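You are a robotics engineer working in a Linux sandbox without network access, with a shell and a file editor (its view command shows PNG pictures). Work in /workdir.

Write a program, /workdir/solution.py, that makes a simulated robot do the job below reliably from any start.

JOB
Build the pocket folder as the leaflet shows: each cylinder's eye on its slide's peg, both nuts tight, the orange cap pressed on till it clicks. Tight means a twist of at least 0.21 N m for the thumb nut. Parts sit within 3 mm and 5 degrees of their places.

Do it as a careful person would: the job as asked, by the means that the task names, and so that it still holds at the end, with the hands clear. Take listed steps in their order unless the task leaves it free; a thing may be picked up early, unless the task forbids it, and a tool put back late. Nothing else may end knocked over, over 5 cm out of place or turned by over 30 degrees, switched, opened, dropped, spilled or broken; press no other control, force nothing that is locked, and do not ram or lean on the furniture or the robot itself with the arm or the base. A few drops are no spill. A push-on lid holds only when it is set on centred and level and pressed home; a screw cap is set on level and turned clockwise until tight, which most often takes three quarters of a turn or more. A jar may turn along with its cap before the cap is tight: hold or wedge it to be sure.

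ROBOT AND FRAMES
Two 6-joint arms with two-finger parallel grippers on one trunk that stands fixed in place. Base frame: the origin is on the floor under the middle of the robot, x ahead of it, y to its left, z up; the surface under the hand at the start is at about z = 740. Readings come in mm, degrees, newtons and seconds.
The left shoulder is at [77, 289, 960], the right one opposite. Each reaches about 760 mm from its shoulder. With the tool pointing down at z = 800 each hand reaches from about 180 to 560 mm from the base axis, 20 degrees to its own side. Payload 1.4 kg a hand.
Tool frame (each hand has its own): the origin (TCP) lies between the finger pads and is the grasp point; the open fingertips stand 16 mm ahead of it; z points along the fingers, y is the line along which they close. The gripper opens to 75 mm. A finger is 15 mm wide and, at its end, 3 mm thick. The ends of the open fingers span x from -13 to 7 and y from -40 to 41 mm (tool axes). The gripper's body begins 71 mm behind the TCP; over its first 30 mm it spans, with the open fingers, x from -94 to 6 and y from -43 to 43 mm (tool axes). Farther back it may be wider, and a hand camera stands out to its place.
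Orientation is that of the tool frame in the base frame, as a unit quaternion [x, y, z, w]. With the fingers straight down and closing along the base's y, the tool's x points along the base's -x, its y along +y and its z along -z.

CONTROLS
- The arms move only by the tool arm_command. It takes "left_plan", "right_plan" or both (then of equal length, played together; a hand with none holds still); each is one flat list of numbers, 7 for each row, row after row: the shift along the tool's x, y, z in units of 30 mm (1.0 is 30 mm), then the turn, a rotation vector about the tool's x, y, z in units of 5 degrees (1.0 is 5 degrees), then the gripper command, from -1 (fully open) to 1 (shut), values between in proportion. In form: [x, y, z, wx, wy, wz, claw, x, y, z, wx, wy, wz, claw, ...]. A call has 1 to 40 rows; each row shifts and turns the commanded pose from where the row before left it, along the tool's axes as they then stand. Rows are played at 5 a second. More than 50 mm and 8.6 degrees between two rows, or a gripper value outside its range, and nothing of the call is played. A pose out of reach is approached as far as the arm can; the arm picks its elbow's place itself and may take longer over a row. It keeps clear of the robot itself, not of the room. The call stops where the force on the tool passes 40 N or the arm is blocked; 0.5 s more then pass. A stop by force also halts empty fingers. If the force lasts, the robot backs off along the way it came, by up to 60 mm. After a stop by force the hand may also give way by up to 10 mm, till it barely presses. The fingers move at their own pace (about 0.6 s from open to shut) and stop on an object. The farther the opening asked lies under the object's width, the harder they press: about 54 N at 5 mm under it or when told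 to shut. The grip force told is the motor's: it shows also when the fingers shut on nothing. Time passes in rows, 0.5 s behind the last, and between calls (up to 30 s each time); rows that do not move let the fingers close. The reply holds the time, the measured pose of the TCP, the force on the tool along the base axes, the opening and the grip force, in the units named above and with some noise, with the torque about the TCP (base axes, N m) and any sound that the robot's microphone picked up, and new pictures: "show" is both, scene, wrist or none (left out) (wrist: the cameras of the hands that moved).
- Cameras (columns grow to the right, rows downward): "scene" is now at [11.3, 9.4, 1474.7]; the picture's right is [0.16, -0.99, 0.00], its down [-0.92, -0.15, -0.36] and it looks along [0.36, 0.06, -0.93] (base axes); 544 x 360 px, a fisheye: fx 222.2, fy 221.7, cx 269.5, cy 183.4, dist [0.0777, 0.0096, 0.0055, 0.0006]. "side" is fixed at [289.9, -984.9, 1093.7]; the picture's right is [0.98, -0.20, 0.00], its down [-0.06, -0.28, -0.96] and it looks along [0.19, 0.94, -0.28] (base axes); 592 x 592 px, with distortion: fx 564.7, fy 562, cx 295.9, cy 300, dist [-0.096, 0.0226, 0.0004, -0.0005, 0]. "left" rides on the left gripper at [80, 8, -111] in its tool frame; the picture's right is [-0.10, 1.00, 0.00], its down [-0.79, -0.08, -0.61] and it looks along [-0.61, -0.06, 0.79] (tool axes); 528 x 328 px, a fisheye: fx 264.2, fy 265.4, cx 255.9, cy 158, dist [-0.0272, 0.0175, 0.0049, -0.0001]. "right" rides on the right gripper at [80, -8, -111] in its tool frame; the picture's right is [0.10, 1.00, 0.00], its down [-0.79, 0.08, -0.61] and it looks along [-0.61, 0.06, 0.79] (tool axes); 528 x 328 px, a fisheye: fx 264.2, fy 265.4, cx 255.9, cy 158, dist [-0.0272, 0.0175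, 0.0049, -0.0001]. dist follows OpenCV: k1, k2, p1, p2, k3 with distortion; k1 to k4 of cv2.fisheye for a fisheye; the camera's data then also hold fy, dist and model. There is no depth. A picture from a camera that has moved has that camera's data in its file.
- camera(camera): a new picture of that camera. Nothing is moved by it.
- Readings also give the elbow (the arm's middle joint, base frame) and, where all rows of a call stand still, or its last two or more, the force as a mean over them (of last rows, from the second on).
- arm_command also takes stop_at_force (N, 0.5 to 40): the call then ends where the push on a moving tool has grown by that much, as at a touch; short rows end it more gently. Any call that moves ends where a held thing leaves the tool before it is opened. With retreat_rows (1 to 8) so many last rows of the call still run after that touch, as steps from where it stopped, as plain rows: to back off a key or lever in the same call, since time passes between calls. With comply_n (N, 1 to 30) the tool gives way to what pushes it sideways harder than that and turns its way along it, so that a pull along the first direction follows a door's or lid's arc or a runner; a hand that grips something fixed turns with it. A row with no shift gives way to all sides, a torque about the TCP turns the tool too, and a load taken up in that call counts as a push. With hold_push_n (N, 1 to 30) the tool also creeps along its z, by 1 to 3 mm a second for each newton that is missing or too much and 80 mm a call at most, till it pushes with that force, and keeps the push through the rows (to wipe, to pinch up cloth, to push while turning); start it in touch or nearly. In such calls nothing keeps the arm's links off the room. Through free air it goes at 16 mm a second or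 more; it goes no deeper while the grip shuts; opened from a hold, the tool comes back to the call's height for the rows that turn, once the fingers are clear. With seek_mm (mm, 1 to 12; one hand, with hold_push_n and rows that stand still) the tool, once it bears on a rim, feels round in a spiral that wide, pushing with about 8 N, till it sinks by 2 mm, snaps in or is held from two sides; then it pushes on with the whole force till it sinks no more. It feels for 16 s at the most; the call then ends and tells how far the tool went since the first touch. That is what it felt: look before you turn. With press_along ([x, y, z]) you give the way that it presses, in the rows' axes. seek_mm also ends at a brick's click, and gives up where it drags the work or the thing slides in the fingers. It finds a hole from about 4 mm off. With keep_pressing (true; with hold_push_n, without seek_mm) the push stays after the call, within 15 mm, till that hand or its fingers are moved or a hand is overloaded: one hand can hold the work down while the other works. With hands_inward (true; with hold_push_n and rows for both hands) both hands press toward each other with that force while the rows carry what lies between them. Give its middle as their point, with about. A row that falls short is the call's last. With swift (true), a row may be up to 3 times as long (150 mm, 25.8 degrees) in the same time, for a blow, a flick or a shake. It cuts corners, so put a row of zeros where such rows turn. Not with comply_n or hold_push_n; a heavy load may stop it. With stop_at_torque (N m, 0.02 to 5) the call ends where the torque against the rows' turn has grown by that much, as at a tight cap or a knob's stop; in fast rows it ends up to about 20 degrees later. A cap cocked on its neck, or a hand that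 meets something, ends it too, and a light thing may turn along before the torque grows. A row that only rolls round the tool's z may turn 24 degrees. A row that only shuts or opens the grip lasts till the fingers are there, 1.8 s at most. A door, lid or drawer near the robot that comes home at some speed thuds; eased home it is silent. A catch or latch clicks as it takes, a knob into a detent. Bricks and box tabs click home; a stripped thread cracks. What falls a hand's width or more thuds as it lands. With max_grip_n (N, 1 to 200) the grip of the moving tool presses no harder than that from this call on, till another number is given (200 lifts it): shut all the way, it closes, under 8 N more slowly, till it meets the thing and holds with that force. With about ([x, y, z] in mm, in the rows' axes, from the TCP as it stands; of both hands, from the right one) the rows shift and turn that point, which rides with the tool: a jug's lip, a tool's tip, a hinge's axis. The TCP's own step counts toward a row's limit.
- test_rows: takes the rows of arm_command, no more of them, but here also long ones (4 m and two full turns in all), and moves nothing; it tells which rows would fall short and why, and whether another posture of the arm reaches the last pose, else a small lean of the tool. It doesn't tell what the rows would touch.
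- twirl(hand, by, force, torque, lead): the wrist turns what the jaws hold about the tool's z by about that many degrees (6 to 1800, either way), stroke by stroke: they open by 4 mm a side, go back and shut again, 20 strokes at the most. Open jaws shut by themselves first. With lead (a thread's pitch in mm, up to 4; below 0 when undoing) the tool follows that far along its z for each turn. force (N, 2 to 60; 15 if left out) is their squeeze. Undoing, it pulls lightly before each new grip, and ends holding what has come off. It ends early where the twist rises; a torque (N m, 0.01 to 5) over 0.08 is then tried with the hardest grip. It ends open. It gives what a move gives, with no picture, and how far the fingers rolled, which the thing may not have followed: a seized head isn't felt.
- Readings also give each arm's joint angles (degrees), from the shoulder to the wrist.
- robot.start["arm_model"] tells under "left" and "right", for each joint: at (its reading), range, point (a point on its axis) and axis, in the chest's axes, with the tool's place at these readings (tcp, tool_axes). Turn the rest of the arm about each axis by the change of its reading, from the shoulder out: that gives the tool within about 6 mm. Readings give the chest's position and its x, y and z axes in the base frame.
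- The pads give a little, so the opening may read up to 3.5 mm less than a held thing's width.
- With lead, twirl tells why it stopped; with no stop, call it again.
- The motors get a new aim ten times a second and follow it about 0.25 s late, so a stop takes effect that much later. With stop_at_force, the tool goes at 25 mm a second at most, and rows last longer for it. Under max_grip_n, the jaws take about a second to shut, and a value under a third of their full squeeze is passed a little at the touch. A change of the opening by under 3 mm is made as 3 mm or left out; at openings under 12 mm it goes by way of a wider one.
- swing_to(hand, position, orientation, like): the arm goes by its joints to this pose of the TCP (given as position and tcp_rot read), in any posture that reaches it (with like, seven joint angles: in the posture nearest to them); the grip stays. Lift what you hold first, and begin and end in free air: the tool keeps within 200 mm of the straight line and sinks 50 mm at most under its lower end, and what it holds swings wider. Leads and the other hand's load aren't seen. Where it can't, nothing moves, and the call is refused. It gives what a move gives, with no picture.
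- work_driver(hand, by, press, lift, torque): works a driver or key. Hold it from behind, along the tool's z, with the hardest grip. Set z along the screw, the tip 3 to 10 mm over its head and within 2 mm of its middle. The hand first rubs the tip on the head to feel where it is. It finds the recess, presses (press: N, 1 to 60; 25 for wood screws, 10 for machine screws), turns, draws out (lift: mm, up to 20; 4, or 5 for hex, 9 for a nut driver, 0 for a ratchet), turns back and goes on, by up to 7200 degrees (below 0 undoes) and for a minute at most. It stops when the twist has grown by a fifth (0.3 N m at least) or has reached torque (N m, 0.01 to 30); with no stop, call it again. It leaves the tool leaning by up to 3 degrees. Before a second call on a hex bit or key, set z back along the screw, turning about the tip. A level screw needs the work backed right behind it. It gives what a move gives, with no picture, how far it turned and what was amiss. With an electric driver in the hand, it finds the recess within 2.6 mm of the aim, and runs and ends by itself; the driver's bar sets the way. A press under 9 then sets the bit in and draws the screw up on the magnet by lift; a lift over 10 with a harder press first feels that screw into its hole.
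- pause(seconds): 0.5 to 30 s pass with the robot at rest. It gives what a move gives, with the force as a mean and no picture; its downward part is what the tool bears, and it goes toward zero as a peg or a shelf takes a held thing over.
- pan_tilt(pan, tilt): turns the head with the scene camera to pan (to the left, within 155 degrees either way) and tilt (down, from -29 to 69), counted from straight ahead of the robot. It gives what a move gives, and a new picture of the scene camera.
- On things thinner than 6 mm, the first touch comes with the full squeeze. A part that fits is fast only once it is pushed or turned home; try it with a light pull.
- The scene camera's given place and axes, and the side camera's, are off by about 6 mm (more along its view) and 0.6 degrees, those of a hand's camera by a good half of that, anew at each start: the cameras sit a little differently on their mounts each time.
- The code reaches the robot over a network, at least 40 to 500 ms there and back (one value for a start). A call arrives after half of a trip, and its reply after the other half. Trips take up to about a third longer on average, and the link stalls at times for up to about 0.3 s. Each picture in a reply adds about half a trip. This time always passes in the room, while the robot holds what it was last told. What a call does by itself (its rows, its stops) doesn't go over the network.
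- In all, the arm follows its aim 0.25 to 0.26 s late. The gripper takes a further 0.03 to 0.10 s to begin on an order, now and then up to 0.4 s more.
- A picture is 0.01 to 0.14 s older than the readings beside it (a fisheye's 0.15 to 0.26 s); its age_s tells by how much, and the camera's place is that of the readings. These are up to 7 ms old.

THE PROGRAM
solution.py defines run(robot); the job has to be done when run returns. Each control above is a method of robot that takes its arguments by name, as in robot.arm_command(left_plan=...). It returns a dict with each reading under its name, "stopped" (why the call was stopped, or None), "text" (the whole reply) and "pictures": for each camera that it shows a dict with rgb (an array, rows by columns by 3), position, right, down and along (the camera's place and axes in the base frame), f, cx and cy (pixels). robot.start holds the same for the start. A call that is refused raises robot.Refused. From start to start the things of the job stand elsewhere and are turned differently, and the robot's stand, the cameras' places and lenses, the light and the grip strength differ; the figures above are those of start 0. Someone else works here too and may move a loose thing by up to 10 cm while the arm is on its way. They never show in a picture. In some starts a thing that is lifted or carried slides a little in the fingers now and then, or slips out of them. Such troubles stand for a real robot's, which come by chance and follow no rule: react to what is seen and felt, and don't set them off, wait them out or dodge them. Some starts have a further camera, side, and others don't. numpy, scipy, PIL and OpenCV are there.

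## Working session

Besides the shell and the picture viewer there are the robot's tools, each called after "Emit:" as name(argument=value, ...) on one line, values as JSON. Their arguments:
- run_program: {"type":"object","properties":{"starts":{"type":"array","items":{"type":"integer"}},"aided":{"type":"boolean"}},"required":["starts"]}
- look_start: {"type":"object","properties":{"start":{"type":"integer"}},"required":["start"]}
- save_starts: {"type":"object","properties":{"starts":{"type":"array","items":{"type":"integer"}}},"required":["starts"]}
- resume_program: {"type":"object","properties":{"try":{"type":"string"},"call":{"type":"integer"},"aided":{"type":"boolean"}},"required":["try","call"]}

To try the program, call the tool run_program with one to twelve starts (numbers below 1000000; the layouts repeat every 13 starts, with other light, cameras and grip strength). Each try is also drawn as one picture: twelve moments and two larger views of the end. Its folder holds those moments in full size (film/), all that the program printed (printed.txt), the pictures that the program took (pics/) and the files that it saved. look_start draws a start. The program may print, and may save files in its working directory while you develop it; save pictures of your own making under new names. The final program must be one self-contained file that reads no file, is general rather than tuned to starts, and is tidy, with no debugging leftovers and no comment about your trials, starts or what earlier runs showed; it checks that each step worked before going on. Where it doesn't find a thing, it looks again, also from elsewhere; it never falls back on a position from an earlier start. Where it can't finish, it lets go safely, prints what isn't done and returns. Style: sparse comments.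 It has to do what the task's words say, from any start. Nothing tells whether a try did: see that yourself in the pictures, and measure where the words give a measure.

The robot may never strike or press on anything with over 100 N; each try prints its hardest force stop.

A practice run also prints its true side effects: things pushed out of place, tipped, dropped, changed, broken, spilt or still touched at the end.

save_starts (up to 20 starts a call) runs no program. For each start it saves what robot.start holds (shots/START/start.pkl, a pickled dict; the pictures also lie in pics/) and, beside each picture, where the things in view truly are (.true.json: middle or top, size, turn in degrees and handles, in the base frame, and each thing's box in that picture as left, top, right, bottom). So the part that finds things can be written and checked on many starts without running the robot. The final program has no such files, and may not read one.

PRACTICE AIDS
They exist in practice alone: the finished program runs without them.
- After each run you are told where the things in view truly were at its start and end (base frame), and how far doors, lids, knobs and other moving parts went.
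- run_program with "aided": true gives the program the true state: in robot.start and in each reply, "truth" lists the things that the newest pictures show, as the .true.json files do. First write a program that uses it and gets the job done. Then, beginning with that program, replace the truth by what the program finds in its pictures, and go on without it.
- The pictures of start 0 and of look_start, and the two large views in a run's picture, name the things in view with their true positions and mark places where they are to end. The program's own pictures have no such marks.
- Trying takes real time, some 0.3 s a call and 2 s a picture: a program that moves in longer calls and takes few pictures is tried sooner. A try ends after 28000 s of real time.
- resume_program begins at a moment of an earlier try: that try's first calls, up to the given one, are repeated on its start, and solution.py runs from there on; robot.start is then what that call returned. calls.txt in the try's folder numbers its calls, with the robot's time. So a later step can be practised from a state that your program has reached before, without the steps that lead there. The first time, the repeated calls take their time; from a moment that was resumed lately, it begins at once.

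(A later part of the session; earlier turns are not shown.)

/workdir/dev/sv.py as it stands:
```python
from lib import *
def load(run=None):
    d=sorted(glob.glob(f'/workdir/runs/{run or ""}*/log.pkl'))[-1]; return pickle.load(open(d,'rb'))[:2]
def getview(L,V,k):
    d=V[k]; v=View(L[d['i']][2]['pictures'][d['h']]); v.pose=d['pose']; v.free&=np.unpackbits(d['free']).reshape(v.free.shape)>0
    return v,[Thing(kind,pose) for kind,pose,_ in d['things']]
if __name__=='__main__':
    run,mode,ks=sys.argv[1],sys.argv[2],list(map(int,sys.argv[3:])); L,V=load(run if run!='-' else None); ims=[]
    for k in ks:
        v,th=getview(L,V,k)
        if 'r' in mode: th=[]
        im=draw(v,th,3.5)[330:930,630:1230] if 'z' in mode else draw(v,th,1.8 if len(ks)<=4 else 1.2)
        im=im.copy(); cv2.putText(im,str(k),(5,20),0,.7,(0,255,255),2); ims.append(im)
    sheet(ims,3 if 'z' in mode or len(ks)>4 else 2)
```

```bash
cd /workdir; cat src/g_job.py | sed -n 1,340p
```

```text
# ---------------------------------------------------------------- the job

SLIDE_SEATS = [post @ shift(CYLINDER_EYE - CYLINDER_HOLE - SLIDE_PEG) for post in POSTS]
# The leaflet's steps: the seats on the plate, the height over them at which a part meets its pins, and where on the part.
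STEPS = {
    "template": ([planar(-41.7, 0, 0, -90)], 8.3, [(38, -46), (-38, -46)]),
    "long slide": (SLIDE_SEATS[:2], 5.6, [(-8, 0), (24, 0)]),
    "short slide": (SLIDE_SEATS[2:], 5.6, [(-8, 0), (24, 0)]),
    "cylinder": ([post @ shift(-CYLINDER_HOLE) for post in POSTS], 19.4, [(CYLINDER_HOLE, 0), (CYLINDER_EYE, 0)]),
    "sleeve": ([shift(x, y) for x, y in STUDS], STUD_TOP, [(0, 0)]),
    "bar": ([planar(STUDS[0][0], 0, 21.55, 90)], STUD_TOP - 21.55, [(98, 0), (-98, 0)]),
    "nut": ([shift(x, y, 32) for x, y in STUDS], STUD_TOP - 32, [(0, 0)]),
    "cap": ([shift(*KNOB)], 9.4, [(0, 0)]),
}
# How high over its seat a part stops until it is turned or pressed home.
REST = {"nut": 6.0, "cap": 1.5}
NUT_OPENING = 44
# Where to aim, in turn, when a part that looks lined up stands on its pin: along the line of sight, and across it.
SEARCH = [0, 0, 0] + [r * (1.3 * np.cos(a) + 0.8j * np.sin(a)) for r, a in zip(np.linspace(0.7, 1.8, 9), np.arange(9) * 2.4)]
# Views over the table: azimuth and distance from the shoulder, height, lean, roll.
SURVEY = [(-30, 400, 900, 0, 0), (-45, 430, 880, 10, 40), (-12, 450, 880, 10, -35), (-45, 220, 950, -5, 0),
          (25, 220, 950, -5, 0), (0, 430, 890, 5, 0), (30, 430, 890, 5, 0)]
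FAR_SURVEY = [(azimuth, 560, 850, 25, 0) for azimuth in (-30, -10, 10, 30)]


def polar(arm, azimuth, distance, z, lean, roll):
    return planar(60, 300 * arm.side, z, arm.side * azimuth) @ shift(distance) @ pointing(0, lean, arm.side * roll)


def home(arm):
    return polar(arm, 40, 310, 950, 0, 0)


def variants(kind, pose, step=10):
    return pose @ turn(2, np.arange(0, 360, step if kind in ROUND else 180 if kind == "bar" else 360))


class Job:
    def __init__(self, robot):
        self.robot = robot
        self.arms = [Arm(robot, name) for name in SIDE]
        self.plate, self.leaflet, self.parts, self.busy = None, None, [], None
        self.last_seen, self.fallen, self.upset = {}, set(), False
        self.todo, self.tight = {kind: list(step[0]) for kind, step in STEPS.items()}, 0

    def scene(self, but=None):
        return [t for t in [self.plate, self.leaflet] + self.parts if t and t is not but]

    def loose(self, kind=None):
        return [p for p in self.parts if p.seat is None and kind in (None, p.kind)]

    def forget(self, part, fell=False):
        if fell:
            self.fallen.add(part.kind)
        if part in self.parts:
            dbg(' gone', part.kind, part.middle)  #D
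            self.parts.remove(part)
            self.last_seen[part.kind] = part.middle

    # ------------------------------------------------------------ seeing

    def look(self, arm, doubts=None):
        """Takes a picture, corrects the arm's place and the doubted things, and tells which of them showed."""
        view, camera_doubt = arm.picture()
        doubts = dict(doubts or {})
        if arm.held:
            arm.held.pose = arm.pose @ arm.hold
            doubts.setdefault(arm.held, arm.slip_doubt(1.5))
        guess, before = view.pose, {t: t.pose for t in doubts}
        view.support = {}
        for widen in 1, 1, 9:
            view.pose = guess
            for thing, pose in before.items():
                thing.pose = pose
            cov, support = fit(view, camera_doubt * widen, [self.plate], doubts, self.scene(), arm.held)
            view.support.update(support)
            bad = [t for t, (share, weight) in support.items() if share < 0.5 and weight > (60 if t is self.plate else 0)]
            if not bad:
                break
            if self.plate not in bad:
                doubts = {t: doubt for t, doubt in doubts.items() if t not in bad}
        if self.plate not in bad:
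            arm.learn(view.pose, cov[:6, :6])
        view.shown = [t for t in doubts if t not in bad and view.support[t][1] > 10 and self.plate not in bad]
        for thing, pose in before.items():
            if thing not in view.shown:
                thing.pose = arm.pose @ arm.hold if thing is arm.held else pose
        if arm.held:
            arm.hold = inv(arm.pose) @ arm.held.pose
        logview(self, arm, view, guess, before)  #D
        return view

    def scan(self, arm):
        """Brings the loose parts in view up to date: refines them, forgets those that are gone and adds new ones."""
        near = [p for p in self.loose() if p is not arm.held and arm.faces(p)]
        view = self.look(arm, {p: lying_doubt(p, 6, 5) for p in near})
        sure = [p for p in view.shown if p.quality > 0.5 and view.support[p][0] > 0.65]
        for part in near:
            share, weight = view.support[part]
            if part not in sure and share < 0.65 and weight > 20 and view.share(part) > 0.6:
                part.quality *= 0.5 if share > 0.5 else 0
        known = [t for t in self.scene(self.plate) if t in sure or t not in self.loose() or t is arm.held]
        for new in spot(view, self.plate, known, self.fallen):
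            rivals = [p for p in self.parts if clearance(new, [p], 3.0) < (-4.5 if new.propped and (p.seat is not None or p.kind != new.kind) else 1)]
            if all(p.seat is None and p.quality < new.quality for p in rivals):
                dbg(' new', new.kind, new.middle, round(new.quality, 2), round(tilt(new.pose)), new.propped, [(p.kind, round(p.quality, 2)) for p in rivals])  #D
                self.parts = [p for p in self.parts if p not in rivals] + [new]
        self.parts = [gauged(view, p, self.scene(), p.kind in self.fallen) if p in sure else p for p in self.parts]
        for part in self.loose():
            if part.quality <= 0.2 or any(p is not part and p.quality >= part.quality and norm(p.middle - part.middle) < 8 for p in self.loose()):
                self.forget(part)
        return view

    def find_fixture(self):
        for arm in self.arms:
            arm.swing(home(arm))
        for pan, tilt_down in (0, 58), (0, 48), (20, 55), (-20, 55), (0, 66):
            view = View(self.robot.pan_tilt(pan=pan, tilt=tilt_down)["pictures"]["scene"])
            self.plate = find_plate(view) or self.plate
            self.leaflet = self.plate and find_leaflet(view, self.plate)
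            if self.leaflet:
                return
        if not self.plate:
            raise Trouble("the base plate was not found")

    def missing(self, kinds):
        return [kind for kind in kinds if sum(p.quality > 0.35 for p in self.loose(kind)) < len(self.todo[kind])]

    def survey(self, views, turn_by=0, wanted=None):
        """Scans the table with each hand's camera; with kinds wanted, only till none of them is missing."""
        for arm in sorted(self.arms, key=lambda arm: arm is not self.busy):
            for azimuth, *rest in views:
                if wanted and not self.missing(wanted):
                    return
                T = polar(arm, azimuth + turn_by, *rest)
                if hand_room(arm, T, 75, self.scene()) >= 12:
                    self.go(arm, T, 75)
                    self.scan(arm)

    def look_at(self, place, turn_by):
        """Scans a place from above."""
        arm = min(self.arms, key=lambda arm: norm(outward(arm, place)) - 100 * (arm is self.busy))
        out = outward(arm, place)
        poses = np.array([shift(*(place - unit(out) * short)[:2], TABLE + 100) @ pointing(bearing(out) + turn_by, lean)
                          for short in range(30, 240, 30) for lean in (0, 10, 20, 30)])
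        costs = reach_cost(arm, poses, 0) + tilt(poses @ FLIP) / 10 + norm(poses[:, :3, 3] - place, axis=1) / 30
        _, best = cheapest(costs, lambda i: room_cost(arm, poses[i], 75, self.scene(), 12))
        if best:
            self.go(arm, poses[best], 75)
            self.scan(arm)

    def search(self, kind):
        """Looks for a part where one was last seen, and then all over the table."""
        place = self.last_seen.pop(kind, None)
        for turn_by in (0, 60, -60) if place is not None else ():
            if self.missing([kind]):
                self.look_at(place, turn_by)
        if not self.loose(kind):
            self.fallen.add(kind)
            self.survey(SURVEY + FAR_SURVEY, np.random.uniform(-10, 10), [kind])
        if not self.loose(kind):
            raise Trouble("no %s was found" % kind)

    # ------------------------------------------------------------ moving

    def go(self, arm, T, opening=None):
        """Takes the hand through free air to a pose, after sending the other arm home."""
        if self.busy is not arm:
            if self.busy:
                self.go(self.busy, home(self.busy))
            self.busy, arm.synced = arm, False
        if not arm.synced:
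            arm.swing(arm.place_of(arm.raised(arm.q, 15), 0))
        via = route(arm, T, self.scene(arm.held), opening)
        if opening is not None and opening > arm.opening + 2:
            arm.move(T, via)
            arm.open(opening)
        else:
            arm.grip = arm.grip if opening is None else 1 - opening / 37.5
            arm.move(T, via)

    def choices(self, part, poses, rise, gaps, least, elbow):
        """For each arm, the cost of each grasp at each of these poses of the part, and a test for room round the hand."""
        G, widths, costs = grasps_for(part.at(poses[0]))
        scene, rooms = self.scene(part), {}

        def room(a, k, i):
            arm, T = self.arms[a], poses[k] @ G[i]
            key = a, T.round(2).tobytes()
            if key not in rooms:
                rooms[key] = room_cost(arm, T, widths[i] + gaps[0], scene, least)
                if rooms[key] == np.inf and gaps[1:]:
                    rooms[key] = room_cost(arm, T, widths[i] + gaps[1], scene, 1.2) + 8
                if part.askew and rooms[key] < np.inf and hand_room(arm, T, widths[i] + 14, [part.at(poses[k])], (5, 10, 16), -2) < 1.5:
                    rooms[key] = np.inf
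            return rooms[key]

        return costs / 2 + np.array([reach_cost(arm, poses[:, None] @ G, rise, elbow) for arm in self.arms]), room

    def shortlist(self, part, costs, room):
        """Each arm's few cheapest grasps that differ well from one another, as (cost, hand)."""
        G, widths, _ = grasps_for(part)
        hands, costs = [], costs.copy()
        for a in (0, 1) * 3:
            cost, best = cheapest(costs[a], lambda k, i: room(a, k, i))
            if best:
                hands.append((cost, (self.arms[a], G[best[1]], widths[best[1]])))
                costs[a][:, (G[:, :3, :3] * G[best[1], :3, :3]).sum((1, 2)) > 2.7] = np.inf
        return hands

    def plan(self, part, goals):
        """Cost, hand (arm, grasp, width) and goal of the best carry to one of the goals, else to a free spot to grasp anew from."""
        kind, upright = part.kind, part.at(goals[0])
        picks, pick_room = self.choices(part, part.pose[None], 30, (14, 9), 3, 28)
        places, place_room = self.choices(part, goals, STEPS[kind][1] + 10, (8,), 1.5, 38)
        G, widths, _ = grasps(kind)
        leans = tilt(G @ FLIP)
        places += np.where(leans > (26 if kind in ROUND else 36 if "slide" in kind else 60), np.inf, (leans / 30) ** 4 / 2)
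        plan = np.inf, None, None, False
        if part.askew:
            picks += landings(kind, grasps_for(part)[0])[0]
        else:
            change = np.array([0.0 if arm is self.busy else 0.3 for arm in self.arms])[:, None, None]
            cost, best = cheapest(picks + places + change, lambda a, k, i: pick_room(a, 0, i) + place_room(a, k, i))
            if best:
                plan = cost, (self.arms[best[0]], G[best[2]], widths[best[2]]), goals[best[1]], True
            if cost < 15:
                return plan
        lasts = [(cost, (arm, spin @ grasp, width)) for cost, (arm, grasp, width) in self.shortlist(upright, places, place_room)
                 for spin in variants(kind, np.eye(4), 90)]
        for pick_cost, hand in sorted(self.shortlist(part, picks, pick_room), key=lambda pick: pick[0]):
            lying = grounded(kind, landings(kind, hand[1][None])[1][0] if part.askew else np.eye(4))
            onward = self.onward(kind, lying, lasts) if pick_cost + 8 < plan[0] else ()
            if onward:
                cost, goal = free_spot(part, self.scene(part), hand, lying, onward)
                if pick_cost + cost + 6 < plan[0]:
                    plan = pick_cost + cost + 6, hand, goal, False
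        return plan

    def onward(self, kind, lying, lasts):
        """The hands that can go on with a part laid down so: the given ones, or ones that turn it further up."""
        pose, regrasps = settled(kind, lying)
        if regrasps:
            G, _, costs = grasps_for(Thing(kind, pose))
            gains = landings(kind, G)[0] - 12 * regrasps
            clear = carry(pose @ G, hand_shape(1.0, 40).cloud[::3])[..., 2].min(-1) > 1.5
            costs = np.where(clear & (gains < 0), costs / 2 + gains / 2 + 6 * regrasps, np.inf)
            lasts = self.shortlist(Thing(kind, pose), np.array([[costs]] * 2), lambda *index: 0)
        return [(cost, (arm, pose @ grasp, width)) for cost, (arm, grasp, width) in lasts]

    def clear_way(self, blocked, goals):
        """Puts aside the loose part that lies nearest to a part which cannot be got at, or to its seat."""
        places = [blocked] + [blocked.at(goal) for goal in goals]
        for part in sorted(self.loose(), key=lambda p: clearance(p, places, 90.0)):
            if part is not blocked and not part.askew and clearance(part, places, 90.0) < 90:
                for _, hand in self.shortlist(part, *self.choices(part, part.pose[None], 30, (14, 9), 3, 28)):
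                    goal = free_spot(part, self.scene(part), hand, away=160)[1]
                    if goal is not None:
                        dbg('CLEAR', part.kind, part.middle, goal[:3, 3])  #D
                        return self.pick(part, *hand) and self.put_down(hand[0], goal)
        self.look_at(blocked.middle, np.random.uniform(-40, 40))
        raise Trouble("the %s is out of reach" % blocked.kind)

    def drag_nearer(self, part, arm, opening, T, drag):
        """Draws a part that no grasp reaches toward the robot under the back of a finger."""
        dbg('DRAG', part.kind, part.middle, arm.name, opening, tilt(T @ FLIP).round(), arm.joints_for(T).round(), drag, (inv(T) @ part.pose)[:3, 3])  #D
        planned, touch, tips = part.pose, inv(part.pose) @ T, np.array([PAD + [0, k * opening / 2, 0] for k in (1, -1)])
        self.go(arm, shift(z=35) @ T, opening)
        if not self.still_there(arm, part, planned):
            return
        for attempt in range(4):
            arm.poise(part.pose @ touch, 14, tips, 1.2)
            if part not in self.look(arm, {part: lying_doubt(part, 2.5, 3)}).shown:
                return arm.rise(25)
            dbg(' over', round(arm.landing_miss(part.pose @ touch, tips), 1), untwist(inv(part.pose @ touch) @ arm.pose), truth(arm.reply, part.kind))  #D
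            if arm.landing_miss(part.pose @ touch, tips) < 1.8:
                break
        force = 2 + WEIGHT[part.kind]
        arm.dip((arm.pose - part.pose @ touch)[2, 3] + 1)
        arm.press(force)
        start, place = arm.pose, part.pose
        dbg(' pressed', err(arm.pose, part.pose @ touch), arm.reply[arm.name + '_contact_force'], truth(arm.reply, part.kind))  #D
        for share in np.linspace(0, 1, int(norm(drag) / 14) + 1)[1:]:
            arm.play(arm.aims(arm.reachable((shift(*drag * share) @ start)[None]), -UP * force), 0.3)
            moved = (arm.pose - start)[:3, 3]
            dbg(' dragged', err(arm.pose, start), arm.reply[arm.name + '_contact_force'], truth(arm.reply, part.kind))  #D
            if moved[2] < -8:
                break
            part.pose = shift(*moved[:2]) @ place
        arm.rise(45)
        self.scan(arm)

    def still_there(self, arm, part, planned):
        """Tells whether a close look finds the part about where it was planned for."""
        if part not in self.scan(arm).shown:
            part.quality *= 0.6
            return False
        return part in self.parts and np.abs(untwist(inv(planned) @ part.pose)).max() < 14

    def pick(self, part, arm, grasp, width):
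        """Takes the part up; False if it is no longer where it was seen."""
        scene = self.scene(part)
        # Opened wider than 60 mm, a finger would catch the edge of a slide's blade.
        gap = next((gap for gap, room in ((26, 6), (20, 6), (14, 2.5))
                    if width + gap < 60 and hand_room(arm, part.pose @ grasp, width + gap, scene, (0, 15)) > room), 9)
        self.go(arm, shift(z=45) @ part.pose @ grasp, width + gap)
        if not self.still_there(arm, part, part.pose) or hand_room(arm, part.pose @ grasp, width + gap, self.scene(part), (0, 15)) < 0.6:
            return False
        for attempt in range(4):
            arm.hover(shift(z=22) @ part.pose @ grasp, min(gap / 9, 2))
            arm.glide(shift(z=1) @ part.pose @ grasp)
            if part not in self.look(arm, {part: lying_doubt(part, 2.5, 3)}).shown:
                arm.rise(45)
                return False
            miss = untwist(inv(part.pose @ grasp) @ arm.pose)
            height = (arm.pose - part.pose @ grasp)[2, 3]
            dbg(' down', miss, height)  #D
            if np.abs(miss[:2]).max() < 3.5 + attempt and height > -2 - attempt:
                if height > 1.5:
                    arm.dip(height - 0.5)
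                break
            arm.rise(25)
        arm.shut()
        part.pose = shift(*arm.pose[:3, 1] * (inv(arm.pose) @ part.pose @ grasp)[1, 3] * [-1, -1, 0]) @ part.pose
        self.look(arm, {part: lying_doubt(part, 2, 2)})
        dbg(' shut', arm.opening, untwist(inv(part.pose @ grasp) @ arm.pose))  #D
        if abs(arm.opening - width + 1.5) > 3.5:
            arm.let_go(width + gap)
            self.forget(part, True)
            return False
        arm.held, arm.hold, arm.grasp, arm.width = part, inv(arm.pose) @ part.pose, grasp, width
        self.lift(arm)
        return True

    def lift(self, arm):
        """Raises the held part, after drawing it out from under the robot's body if it lies there."""
        part = arm.held
        under = 176 - carry(part.pose, part.shape.cloud)[:, 0].min()
        if under > 0:
            scene = self.scene(part)
```

```bash
cd /workdir; cat src/g_job.py | sed -n 340,700p; cat src/h_run.py
```

```text
            scene = self.scene(part)
            arm.rise(10)
            poses = [shift(under + 8, y) @ arm.pose for y in (0, 15, -15, 30, -30)]
            arm.glide(max(poses, key=lambda T: min(clearance(part.at(T @ arm.hold), scene), hand_room(arm, T, arm.opening, scene))))
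        arm.rise(max(30, DECK + 52 - part.bottom) if part.propped else 30)

    def check_hold(self, arm):
        """Finds the part between the fingers, where it may have slid."""
        if arm.gripping:
            for scale in 0.5, 3, 9:
                before = arm.hold
                view = self.look(arm, {arm.held: arm.slip_doubt(scale)})
                if arm.held in view.shown and np.abs(untwist(inv(before) @ arm.hold)).max() < 2 * scale:
                    return
        raise Trouble("the %s slipped in the fingers" % arm.held.kind)

    def release(self, arm):
        part = arm.held
        part.pose, arm.held = arm.pose @ arm.hold, None
        scene = self.scene(part)
        arm.let_go(next((arm.width + gap for gap in (22, 15) if hand_room(arm, arm.pose, arm.width + gap, scene, (0, 15)) > 3), arm.width + 9))

    def put_down(self, arm, pose):
        part = arm.held
        self.go(arm, shift(z=35) @ pose @ inv(arm.hold))
        self.look(arm, {part: arm.slip_doubt(4)})
        arm.hover(shift(z=15) @ pose @ inv(arm.hold))
        arm.glide(shift(z=-6) @ pose @ inv(arm.hold))
        self.release(arm)
        if part.askew or tilt(pose) > 5:
            self.forget(part, True)
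        else:
            part.pose = planar(*part.pose[:2, 3], pose[2, 3], bearing(part.pose[:3, 0]))

    def set_aside(self, arm):
        """Lays the held part down on a free spot, if there is one."""
        part = arm.held
        arm.relax()
        arm.rise(max(DECK + 55 - (arm.pose @ arm.hold)[2, 3], 10))
        part.pose = arm.pose @ arm.hold
        for grasp in inv(arm.hold), arm.grasp:
            (cost,), (lying,) = landings(part.kind, grasp[None])
            pose = free_spot(part, self.scene(part), (arm, grasp, arm.width), grounded(part.kind, lying))[1]
            if cost < np.inf and pose is not None:
                arm.hold = inv(grasp)
                self.put_down(arm, pose)
                return True

    def recover(self):
        """Leaves the working hand empty and in free air if something went wrong."""
        arm = self.busy
        if self.upset and arm and not (arm.gripping and self.set_aside(arm)):
            if arm.held:
                arm.held.pose = arm.pose @ arm.hold
                self.forget(arm.held, True)
                arm.held = None
            arm.let_go(arm.opening + (12 if arm.grip == 1 else 0))
        self.upset = False

    # ------------------------------------------------------------ fitting

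    def line_up(self, arm, pose, pins):
        """Hovers with the held part about to land on the pose, as a picture confirms."""
        for attempt in range(5):
            arm.poise(pose @ inv(arm.hold), 9, carry(arm.hold, pins), 0.45)
            self.check_hold(arm)
            dbg(' lined', round(arm.landing_miss(pose @ inv(arm.hold), carry(arm.hold, pins)), 2), untwist(inv(pose) @ arm.held.pose))  #D
            if arm.landing_miss(pose @ inv(arm.hold), carry(arm.hold, pins)) < 0.7 + 0.1 * attempt:
                return

    def sound(self, arm, seat, entry):
        """Settles how far from the camera a round part is, as it bears either on top of its pin or round it."""
        eye, place = carry(inv(seat), np.array([(arm.pose @ arm.mount)[:3, 3], arm.held.pose[:3, 3]]))
        ray = unit(place - eye)
        to_axis, to_top = -(place[:2] @ ray[:2]) / (ray[:2] @ ray[:2]), (entry - place[2]) / ray[2]
        depth = to_axis if place[2] + to_axis * ray[2] < entry - 5 and place[2] < entry - 2.5 else to_top
        dbg(' sound', place, round(to_axis, 1), round(to_top, 1), 'in' if depth == to_axis else 'top')  #D
        if abs(depth) < 7:
            arm.hold = inv(arm.pose) @ shift(*seat[:3, :3] @ ray * depth) @ arm.held.pose

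    def insert(self, arm, seat):
        """Lowers the held part over its pins, and aims anew while it stands on them."""
        part = arm.held
        _, entry, pins = STEPS[part.kind]
        pins = np.c_[pins, np.zeros(len(pins))]
        rest, sliding = REST.get(part.kind, 0), "slide" in part.kind
        # A slide's blade is aimed clear of the rails' ends; if it lands on the template, it is pushed back off that.
        # A cylinder is aimed short, as a leaning hand creeps ahead on its way down.
        lead = 1.3 if sliding else 0.9 * arm.hold[2, 0] if part.kind == "cylinder" else 0
        mouth = seat @ shift(-lead, 0, entry)

        def misses():
            return carry(arm.pose @ arm.hold, pins) - carry(seat, pins)

        def height():
            return misses()[:, 2].mean()

        def sink():
            last = np.inf
            while rest + 1 < height() < last - 3:
                last = height()
                dbg(' sink', untwist(inv(seat) @ arm.pose @ arm.hold))  #D
                arm.glide(shift(z=max(last - 12, rest - 2)) @ seat @ inv(arm.hold))

        self.go(arm, shift(z=entry + 28) @ seat @ inv(arm.hold))
        arm.arrive(arm.reachable(shift(z=entry + 16) @ seat @ inv(arm.hold)), 0.9)
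        self.check_hold(arm)
        for offset in SEARCH:
            if hand_room(arm, seat @ inv(arm.hold), arm.width + 4, self.scene(part)) < 0.1:
                raise Trouble("the %s sits badly in the fingers" % part.kind)
            offset = offset * np.exp(1j * np.radians(bearing(seat[:3, 1] if sliding else arm.pose[:3, :3] @ SIGHT)))
            self.line_up(arm, shift(offset.real, offset.imag) @ mouth, pins)
            if arm.dip(height() - max(entry - 6, rest - 1)):
                sink()
            for shake in 3, 4, 5, None:
                arm.press(5)
                self.check_hold(arm)
                dbg(' touch', np.round(offset, 1), untwist(inv(seat) @ part.pose), arm.reply[arm.name + '_contact_force'])  #D
                if part.kind in ROUND:
                    self.sound(arm, seat, entry)
                top, off, short = misses()[:, 2].max(), norm(misses()[:, :2], axis=1).max(), -misses().mean(0) @ seat[:3, 0]
                if shake and sliding and short > (0.9 if top < 2 else 0.3):
                    arm.glide(shift(*seat[:3, 0] * (short + 1)) @ arm.pose, seat[:3, 0] * (2 * shake - 3) - UP * 2)
                elif shake and not sliding and rest + 2.5 < top < entry - 3 and off < 2:
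                    arm.wiggle(3, shake)
                    sink()
                else:
                    break
            if top < rest + 3.2 and off < 3:
                return
            arm.relax()
            arm.rise(entry + 8 - height())
        raise Trouble("the %s would not go on" % part.kind)

    def snap_on(self, arm):
        """Presses the held cap home."""
        for force in range(9, 34, 4):
            arm.press(force)
            dbg(' press', force, arm.reply[arm.name + '_contact_force'])  #D
            if arm.clicked:
                break
        for share in 0.5, 0.1:
            arm.press(force * share)

    # ------------------------------------------------------------ nuts

    def plan_stroke(self, nut):
        """The arm and the tool poses, in the nut's frame, of a long and easy clockwise stroke."""
        options = []
        for arm in self.arms:
            out = bearing(outward(arm, nut.middle)) - bearing(nut.pose[:3, 0])
            for lean in range(15, 46, 5):
                for half in range(32, 89, 8):
                    stroke = pinch(0, 0, 4, out + np.arange(half, -half - 1, -8), lean)
                    options.append((arm, stroke, 320 / half + (lean / 20) ** 2 + reach_cost(arm, nut.pose @ stroke, 0, 36).max() / 2))

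        def room(i):
            return max(room_cost(options[i][0], T, NUT_OPENING, self.scene(nut), 1) for T in nut.pose @ options[i][1][::2]) / 4

        _, best = cheapest(np.array([cost for *_, cost in options]), room)
        if not best:
            raise Trouble("a nut cannot be turned where it is")
        dbg('STROKE', options[best[0]][0].name, len(options[best[0]][1]) * 8 - 8, tilt(options[best[0]][1][0] @ FLIP))  #D
        return options[best[0]][:2]

    def nut_height(self, arm, nut):
        self.look(arm, {nut: sigmas(0, 0, 2, 0, 0, 0)})
        return (nut.pose - nut.seat)[2, 3]

    def straddle(self, arm, nut, grasp):
        self.go(arm, shift(z=30) @ nut.pose @ grasp, NUT_OPENING)
        self.nut_height(arm, nut)
        for attempt in range(4):
            arm.hover(shift(z=18) @ nut.pose @ grasp)
            arm.glide(nut.pose @ grasp)
            self.nut_height(arm, nut)
            dbg(' straddle', untwist(inv(nut.pose @ grasp) @ arm.pose))  #D
            if norm((arm.pose - nut.pose @ grasp)[:3, 3]) < 3 + attempt / 2:
                return
            arm.rise(20)
        raise Trouble("the fingers would not settle round a nut")

    def run_down(self, arm, nut, stroke):
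        """Turns the nut with a light grip, stroke by stroke, till it resists; returns the twist read in free strokes."""
        trim, heights, twists = np.zeros(6), [], [0.1]
        while len(heights) < 8 or heights[-1] < heights[-8] - 0.5:
            path = arm.reachable(nut.pose @ stroke)
            arm.grip = 1.0
            try:
                arm.play([arm.aim] + arm.aims(path[1:], -UP * 2), 1.4, max_grip_n=20, stop_at_torque=0.2)
            except Trouble:
                dbg(' stopped', arm.reply[arm.name + '_ft_torque'], truth(arm.reply, 'nut'))  #D
                break
            twists.append(arm.torque[2])
            dbg(' turned', arm.reply[arm.name + '_ft_torque'], arm.opening, untwist(inv(nut.pose @ stroke[-1]) @ arm.pose).round(1), truth(arm.reply, 'nut'))  #D
            if not heights:
                self.look(arm)
            arm.grip = 1 - NUT_OPENING / 37.5
            back = np.array(arm.aims(path[-2::-1])) + trim * np.linspace(0, 1, len(path) - 1)[:, None]
            arm.play([arm.aim] + list(back), 1.4)
            trim += 0.6 * np.clip(path[0] - arm.q, -1, 1)
            heights.append(self.nut_height(arm, nut))
            dbg(' back', round(heights[-1], 1), untwist(inv(nut.pose @ stroke[0]) @ arm.pose).round(1))  #D
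            if norm((arm.pose - nut.pose @ stroke[0])[:3, 3]) > 5.5:
                arm.rise(20)
                self.straddle(arm, nut, stroke[0])
        return np.clip(np.median(twists), 0.05, 0.25)

    def twist_tight(self, arm, nut, friction):
        """Turns the nut on in small steps with a firm grip; returns the twist that it bore."""
        arm.relax()
        arm.shut()
        start, twists, borne = arm.pose, [0.0], 0.0
        for angle in np.arange(2, 45, 1.5):
            arm.play([arm.idle(arm.joints_for(nut.pose @ turn(2, -angle) @ inv(nut.pose) @ start, arm.slack))], still=2)
            dbg(' twist', angle, arm.torque, (arm.aim - arm.q).round(1), truth(arm.reply, 'nut'))  #D
            twists.append(arm.torque[2] - friction)
            borne = max(borne, min(twists[-2:]))
            if borne > 0.37:
                break
        return borne if abs(arm.opening - 26.5) < 3 else 0.0

    def tighten(self, nut):
        nut.pose = shift(z=np.clip((nut.pose - nut.seat)[2, 3], 0, REST["nut"] + 1)) @ nut.seat
        arm, stroke = self.plan_stroke(nut)
        self.straddle(arm, nut, stroke[0])
        friction = self.run_down(arm, nut, stroke)
        arm.let_go(NUT_OPENING)
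        if self.nut_height(arm, nut) < 1.5:
            self.straddle(arm, nut, stroke[len(stroke) // 2 - 3])
            borne = self.twist_tight(arm, nut, friction)
            arm.let_go(NUT_OPENING)
            if self.nut_height(arm, nut) < 1.5 and borne > 0.3:
                print("Nut tight at about %.2f N m." % borne)
                self.tight += 1
                return True
        raise Trouble("a nut is not yet tight")

    # ------------------------------------------------------------ the steps

    def seat_for(self, kind, seat):
        """The seat in the base frame; a cylinder's is shared out between its post and the peg of its slide."""
        seat = self.plate.pose @ seat
        if kind == "cylinder":
            pegs = [carry(inv(seat) @ p.pose, np.array([[SLIDE_PEG, 0, 0]]))[0] for p in self.parts if "slide" in p.kind]
            x, y, _ = np.clip(min((peg - [CYLINDER_EYE, 0, 0] for peg in pegs), key=norm), -1.2, 1.2)
            seat = seat @ planar(CYLINDER_HOLE + x / 3, 0, 0, np.degrees(y / (CYLINDER_EYE - CYLINDER_HOLE))) @ shift(-CYLINDER_HOLE)
        return seat

    def advance(self, kind):
        """Brings a part of the kind a step nearer to a free seat, or onto it."""
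        seats = self.todo[kind]
        if not self.loose(kind) or self.missing([kind]) and kind in self.last_seen:
            self.search(kind)
        goals = np.vstack([variants(kind, self.seat_for(kind, seat)) for seat in seats])
        plans = [self.plan(part, goals) + (part,) for part in sorted(self.loose(kind), key=lambda p: -p.quality)[:len(seats)]]
        cost, hand, goal, direct, part = min(plans, key=lambda plan: plan[0] - 100 * (level_at(self.plate, plan[-1].middle) == DECK))
        if not hand:
            drag = plan_drag(self.arms, part, self.scene(part))
            return self.drag_nearer(part, *drag) if drag else self.clear_way(part, [self.plate.pose @ seat for seat in seats])
        arm, grasp, width = hand
        dbg('PLAN', kind, part.middle, round(cost, 1), arm.name, direct, tilt(grasp @ FLIP).round(), width, arm.joints_for(part.pose @ grasp).round(), arm.joints_for(goal @ grasp).round())  #D
        if not self.pick(part, *hand):
            return
        if not direct:
            return self.put_down(arm, goal)
        arm.clicked = False
        try:
            self.insert(arm, goal)
            if kind == "cap":
                self.snap_on(arm)
        except Trouble:
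            if arm.gripping or norm((arm.pose @ arm.hold - goal)[:2, 3]) > 8:
                raise
        self.release(arm)
        self.confirm(arm, part, goal)
        del seats[int(np.argmin([norm((self.plate.pose @ seat - goal)[:3, 3]) for seat in seats]))]
        return True

    def confirm(self, arm, part, seat):
        """Checks by a picture that the part was left on its seat."""
        expected = part.pose = shift(z=REST["nut"] if part.kind == "nut" else 0) @ seat
        doubts = [sigmas(0.4, 0.4, 2, 0.5, 0.5, 0)] if part.kind in ROUND else [sigmas(k, k, k, k, k, k) for k in (1.2, 4)]
        shown = any(part in self.look(arm, {part: doubt}).shown for doubt in doubts)
        miss = untwist(inv(expected) @ part.pose)
        dbg('SEATED', part.kind, shown, arm.clicked or part.kind != 'cap', miss, truth(arm.reply, part.kind))  #D
        perched = "slide" in part.kind and miss[2] + miss[4] > 4.2
        if not shown or perched or norm(miss[:3]) > 2.9 or norm(miss[3:]) > 4.5 or part.kind == "cap" and not arm.clicked:
            part.propped = True
            if not shown:
                self.forget(part, True)
            raise Trouble("the %s is not home" % part.kind)
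        part.seat = seat

    def persist(self, step, *arguments):
        """Repeats a step till it is done, and recovers from what goes wrong in it."""
        failures = 0
        for attempt in range(30):
            try:
                self.recover()
                if step(*arguments):
                    return
            except (Trouble, np.linalg.LinAlgError) as trouble:
                failures, self.upset = failures + 1, True
                if failures > 9:
                    raise
                print("Trying again: %s." % trouble)
        raise Trouble("a step made no headway")

    def explore(self):
        self.find_fixture()
        self.survey(SURVEY)
        self.survey(FAR_SURVEY + SURVEY, 8, list(STEPS))
        return True

    def build(self):
        self.persist(self.explore)
        self.carry_on()  #D
    def carry_on(self):  #D
        for kind, seats in self.todo.items():
            while seats:
                checkpoint(self, 'before', kind=kind)  #D
                if kind == STOP[0]: return  #D
                self.persist(self.advance, kind)
            for nut in [p for p in self.parts if p.kind == kind == "nut" and p.seat is not None]:
                checkpoint(self, 'tighten', kind=kind)  #D
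                self.persist(self.tighten, nut)

    def undone(self):
        return ["%d x %s" % (len(seats), kind) for kind, seats in self.todo.items() if seats] + ["tightening the nuts"] * (self.tight < 2)

    def withdraw(self):
        """Leaves the hands empty and clear of the work."""
        for attempt in range(4 if self.busy else 0):
            try:
                self.recover()
                return self.go(self.busy, home(self.busy))
            except Trouble as trouble:
                self.upset = True
                print("While withdrawing: %s." % trouble)


def run(robot):
    job = Job(robot)
    try:
        job.build()
        print("The pocket folder is built.")
    except Exception as trouble:
        import traceback; dbg(traceback.format_exc())  #D
        job.upset = True
        print("Stopped: %s. Not done: %s." % (trouble, ", ".join(job.undone())))
    job.withdraw()
```

```bash
cd /workdir; cat dev/zoom.py dev/off.py; python3 dev/zoom.py 032_start31 cylinder 149 151 152 156
```

```text
from sv import *
# zoom.py RUN kind[:r] view...   close crop about the nearest thing of that kind
run,kind=sys.argv[1:3]; raw=kind.endswith(':r'); kind=kind.split(':')[0].replace('_',' '); L,V=load(run); ims=[]
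for k in map(int,sys.argv[3:]):
    v,th=getview(L,V,k); c=v.pose[:3,3]
    t=min([t for t in th if t.kind==kind],key=lambda t:norm(t.middle-c)); u,w=v.pixels(t.middle[None])[0]
    h=int(t.shape.radius*1.25*264/norm(t.middle-c))+6; sc=400/(2*h)
    M=np.array([[-sc,0,200+sc*u],[0,-sc,200+sc*w]]); im=cv2.warpAffine(((v.rgb[...,::-1]/255.)**.7*255).astype(np.uint8),M,(400,400),flags=cv2.INTER_CUBIC)
    if not raw:
        for s in th:
            for p in v.outline(s,th)[1]: cv2.circle(im,tuple((M@np.r_[p,1]*16).astype(int).tolist()),16,(255,0,255),-1,cv2.LINE_AA,4)
    cv2.putText(im,str(k),(5,20),0,.7,(0,255,255),2); ims.append(im)
sheet(ims,4)
from lib import *
class Fake:
    def __init__(s): s.start=pickle.load(open('/workdir/shots/0/start.pkl','rb'))
def restore(run,n):
    path=glob.glob(f'/workdir/runs/{run}*/cp_{n}.pkl')[0]
    D=pickle.load(open(path,'rb')); job=Job(Fake()); things=[]
    for d in D['things']:
        t=Thing(d['kind'],d['pose']); vars(t).update({x:y for x,y in d.items() if x!='shape'}); things.append(t)
    vars(job).update(D['job'])
    job.plate,job.leaflet,job.parts=things[0],things[1],things[2:]
    for a,d in zip(job.arms,D['arms']):
        vars(a).update(d); a.held=None
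    job.busy={a.name:a for a in job.arms}.get(D['busy'])
    return job
def topview(job,extra=(),name='a'):
    im=np.full((900,1400,3),255,np.uint8); f=lambda P:np.round(np.c_[700-P[:,1],900-P[:,0]]).astype(np.int32)
    for t in job.scene()+[BODY]+list(extra):
        for c in t.shape.corners:
            cv2.polylines(im,[cv2.convexHull(f(carry(t.pose,c)))],True,(0,0,255) if t in extra else (0,0,0),1)
        cv2.putText(im,t.kind[:3],tuple(f(t.middle[None])[0].tolist()),0,.4,(200,0,0))
    cv2.imwrite(f'/workdir/v/{name}.png',im)
```

```bash
cd /workdir; cat dev/sv.py; cat dev/lib.py; cat dev/rec.py; python3 dev/zoom.py 032_start31 cylinder:r 149 151 152 159; ls -la v/a.png
```

```text
from lib import *
def load(run=None):
    d=sorted(glob.glob(f'/workdir/runs/{run or ""}*/log.pkl'))[-1]; return pickle.load(open(d,'rb'))[:2]
def getview(L,V,k):
    d=V[k]; v=View(L[d['i']][2]['pictures'][d['h']]); v.pose=d['pose']; v.free&=np.unpackbits(d['free']).reshape(v.free.shape)>0
    return v,[Thing(kind,pose) for kind,pose,_ in d['things']]
if __name__=='__main__':
    run,mode,ks=sys.argv[1],sys.argv[2],list(map(int,sys.argv[3:])); L,V=load(run if run!='-' else None); ims=[]
    for k in ks:
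        v,th=getview(L,V,k)
        if 'r' in mode: th=[]
        im=draw(v,th,3.5)[330:930,630:1230] if 'z' in mode else draw(v,th,1.8 if len(ks)<=4 else 1.2)
        im=im.copy(); cv2.putText(im,str(k),(5,20),0,.7,(0,255,255),2); ims.append(im)
    sheet(ims,3 if 'z' in mode or len(ks)>4 else 2)
import glob,os,pickle,sys,time
os.environ['OMP_NUM_THREADS']='1'
dbg=lambda *a: None
exec(''.join(open(f).read() for f in sorted(glob.glob('/workdir/src/[a-y]_*.py'))))
np.set_printoptions(precision=2,suppress=True,linewidth=180)
KIND={'pocket template':'template','long folding slide':'long slide','short folding slide':'short slide','air cylinder':'cylinder','bridge bar':'bar','spacer sleeve':'sleeve','thumb nut':'nut','size coding cap':'cap'}
def draw(view,things,sc=2,flip=True,mask=False):
    im=cv2.resize(view.rgb[...,::-1],None,fx=sc,fy=sc,interpolation=cv2.INTER_CUBIC)
    for t in things:
        for u,v in view.outline(t,things)[1]:
            cv2.circle(im,(int(((u+.5)*sc-.5)*16),int(((v+.5)*sc-.5)*16)),10,(255,0,255),-1,cv2.LINE_AA,4)
    if mask:
        m=cv2.resize(view.free.astype(np.uint8),None,fx=sc,fy=sc,interpolation=cv2.INTER_NEAREST)
        im[cv2.morphologyEx(m,cv2.MORPH_GRADIENT,np.ones((2,2)))>0]=(0,255,255)
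    return im[::-1,::-1].copy() if flip else im
def sheet(ims,cols,name='a'):
    H=max(i.shape[0] for i in ims); W=max(i.shape[1] for i in ims)
    M=np.zeros((H*((len(ims)+cols-1)//cols),W*cols,3),np.uint8)
    for k,im in enumerate(ims): M[k//cols*H:k//cols*H+im.shape[0],k%cols*W:k%cols*W+im.shape[1]]=im
    cv2.imwrite(f'/workdir/v/{name}.png',M)
def readT(r,h):
    T=shift(*r[h+'_position']); T[:3,:3]=Rotation.from_quat(r[h+'_tcp_rot']).as_matrix(); return T
import pickle, time, os, glob
np.set_printoptions(precision=2, suppress=True, linewidth=200)
class Rec:
    def __init__(s, robot, base=0): s.r=robot; s.start=robot.start; s.Refused=robot.Refused; s.log=[('start',{},robot.start)]; s.base=base; s.clock=0
    def __getattr__(s, n):
        if n.startswith('__'): raise AttributeError(n)
        def f(**k):
            t0=time.time(); r=getattr(s.r,n)(**k); TIMES.append((n,time.time()-t0,r.get('clock',0)-s.clock,time.time())); s.log.append((n,k,r)); s.clock=r.get('clock',s.clock)
            extra=[l for l in r.get('text','').split('\n') if l and not l.startswith(('left_','right_','chest','head','clock','truth')) and n not in('camera','pan_tilt')]
            if r.get('stopped') or any(w in l for l in extra for w in ('sound','heard','click','thud','short by')): dbg('  !!',s.base+len(s.log)-1,n,r.get('stopped'),[l[:120] for l in extra if 'joints allow' not in l and not l.startswith('stopped')])
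            return r
        return f
KIND={'pocket template':'template','long folding slide':'long slide','short folding slide':'short slide','air cylinder':'cylinder','bridge bar':'bar','spacer sleeve':'sleeve','thumb nut':'nut','size coding cap':'cap'}
VIEWS=[]; REC=[None]; STOP=[None]; TIMES=[]
_print=print
def dbg(*a):
    with open('dbg.txt','a') as f: _print(*a,file=f)
def print(*a):
    dbg(*a); _print(*a)
def logview(job,arm,v,guess,before):
    R=REC[0]
    VIEWS.append(dict(i=len(R.log)-1,h=arm.name,pose=v.pose,guess=guess,free=np.packbits(v.free),things=[(t.kind,t.pose,v.support.get(t)) for t in job.scene()]))
    dbg(f'   look {len(VIEWS)-1} #{R.base+len(R.log)-1} {R.clock:.0f}s',arm.name[0],untwist(inv(guess)@v.pose).round(1),*[f'{t.kind[:3]}{"" if t in v.shown or t is job.plate else "?"}:{a:.2f}/{b:.0f}' for t,(a,b) in v.support.items() if b>0],
          *[untwist(inv(inv(guess)@b)@inv(v.pose)@t.pose).round(1) for t,b in before.items() if t is arm.held])
def checkpoint(job,name,**k):
    R=REC[0]; n=R.base+len(R.log)-1
    job.robot=None
    for a in job.arms: a.robot=None; a.reply={x:y for x,y in a.reply.items() if x!='pictures'}
    def th(t): return t and dict(vars(t),shape=None)
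    things=job.scene()
    ref=lambda t: things.index(t) if t in things else None
    D=dict(things=[th(t) for t in things],job={x:y for x,y in vars(job).items() if x not in('arms','plate','leaflet','parts','busy')},busy=job.busy and job.busy.name,
           arms=[dict(vars(a),held=ref(a.held)) for a in job.arms],name=name,k=k,clock=R.clock)
    pickle.dump(D,open(f'cp_{n}.pkl','wb')); dbg(f'CHECKPOINT {n} {name} {k.get("kind")} {R.clock:.0f}s')
    job.robot=R
    for a in job.arms: a.robot=R
def restore(path,robot):
    D=pickle.load(open(path,'rb')); R=REC[0]=Rec(robot,int(path.split('_')[-1][:-4])); job=Job(R); things=[]
    for d in D['things']:
        t=Thing(d['kind'],d['pose']); vars(t).update({x:y for x,y in d.items() if x!='shape'}); things.append(t)
    vars(job).update(D['job']); job.robot=R
    job.plate,job.leaflet,job.parts=things[0],things[1],things[2:]
    for a,d in zip(job.arms,D['arms']):
        vars(a).update(d); a.robot=R; a.held=None if d['held'] is None else things[d['held']]
    job.busy={a.name:a for a in job.arms}.get(D['busy'])
    return job,D['k']
def err(A,B): return np.r_[A[:3,3]-B[:3,3],untwist(A@inv(B))[3:]]
def truth(r,kind):
    at=[np.array(r[h+'_position']) for h in SIDE]
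    return [(*map(int,t['centre']),int(t['yaw']),t['tilt']) for t in r.get('truth',[]) if KIND.get(t['name'])==kind and min(norm(a-t['centre']) for a in at)<90]
def save(): pickle.dump((REC[0].log,VIEWS,TIMES),open('log.pkl','wb'))
-rw-r--r-- 1 agent agent 308338 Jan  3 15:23 v/a.png
```

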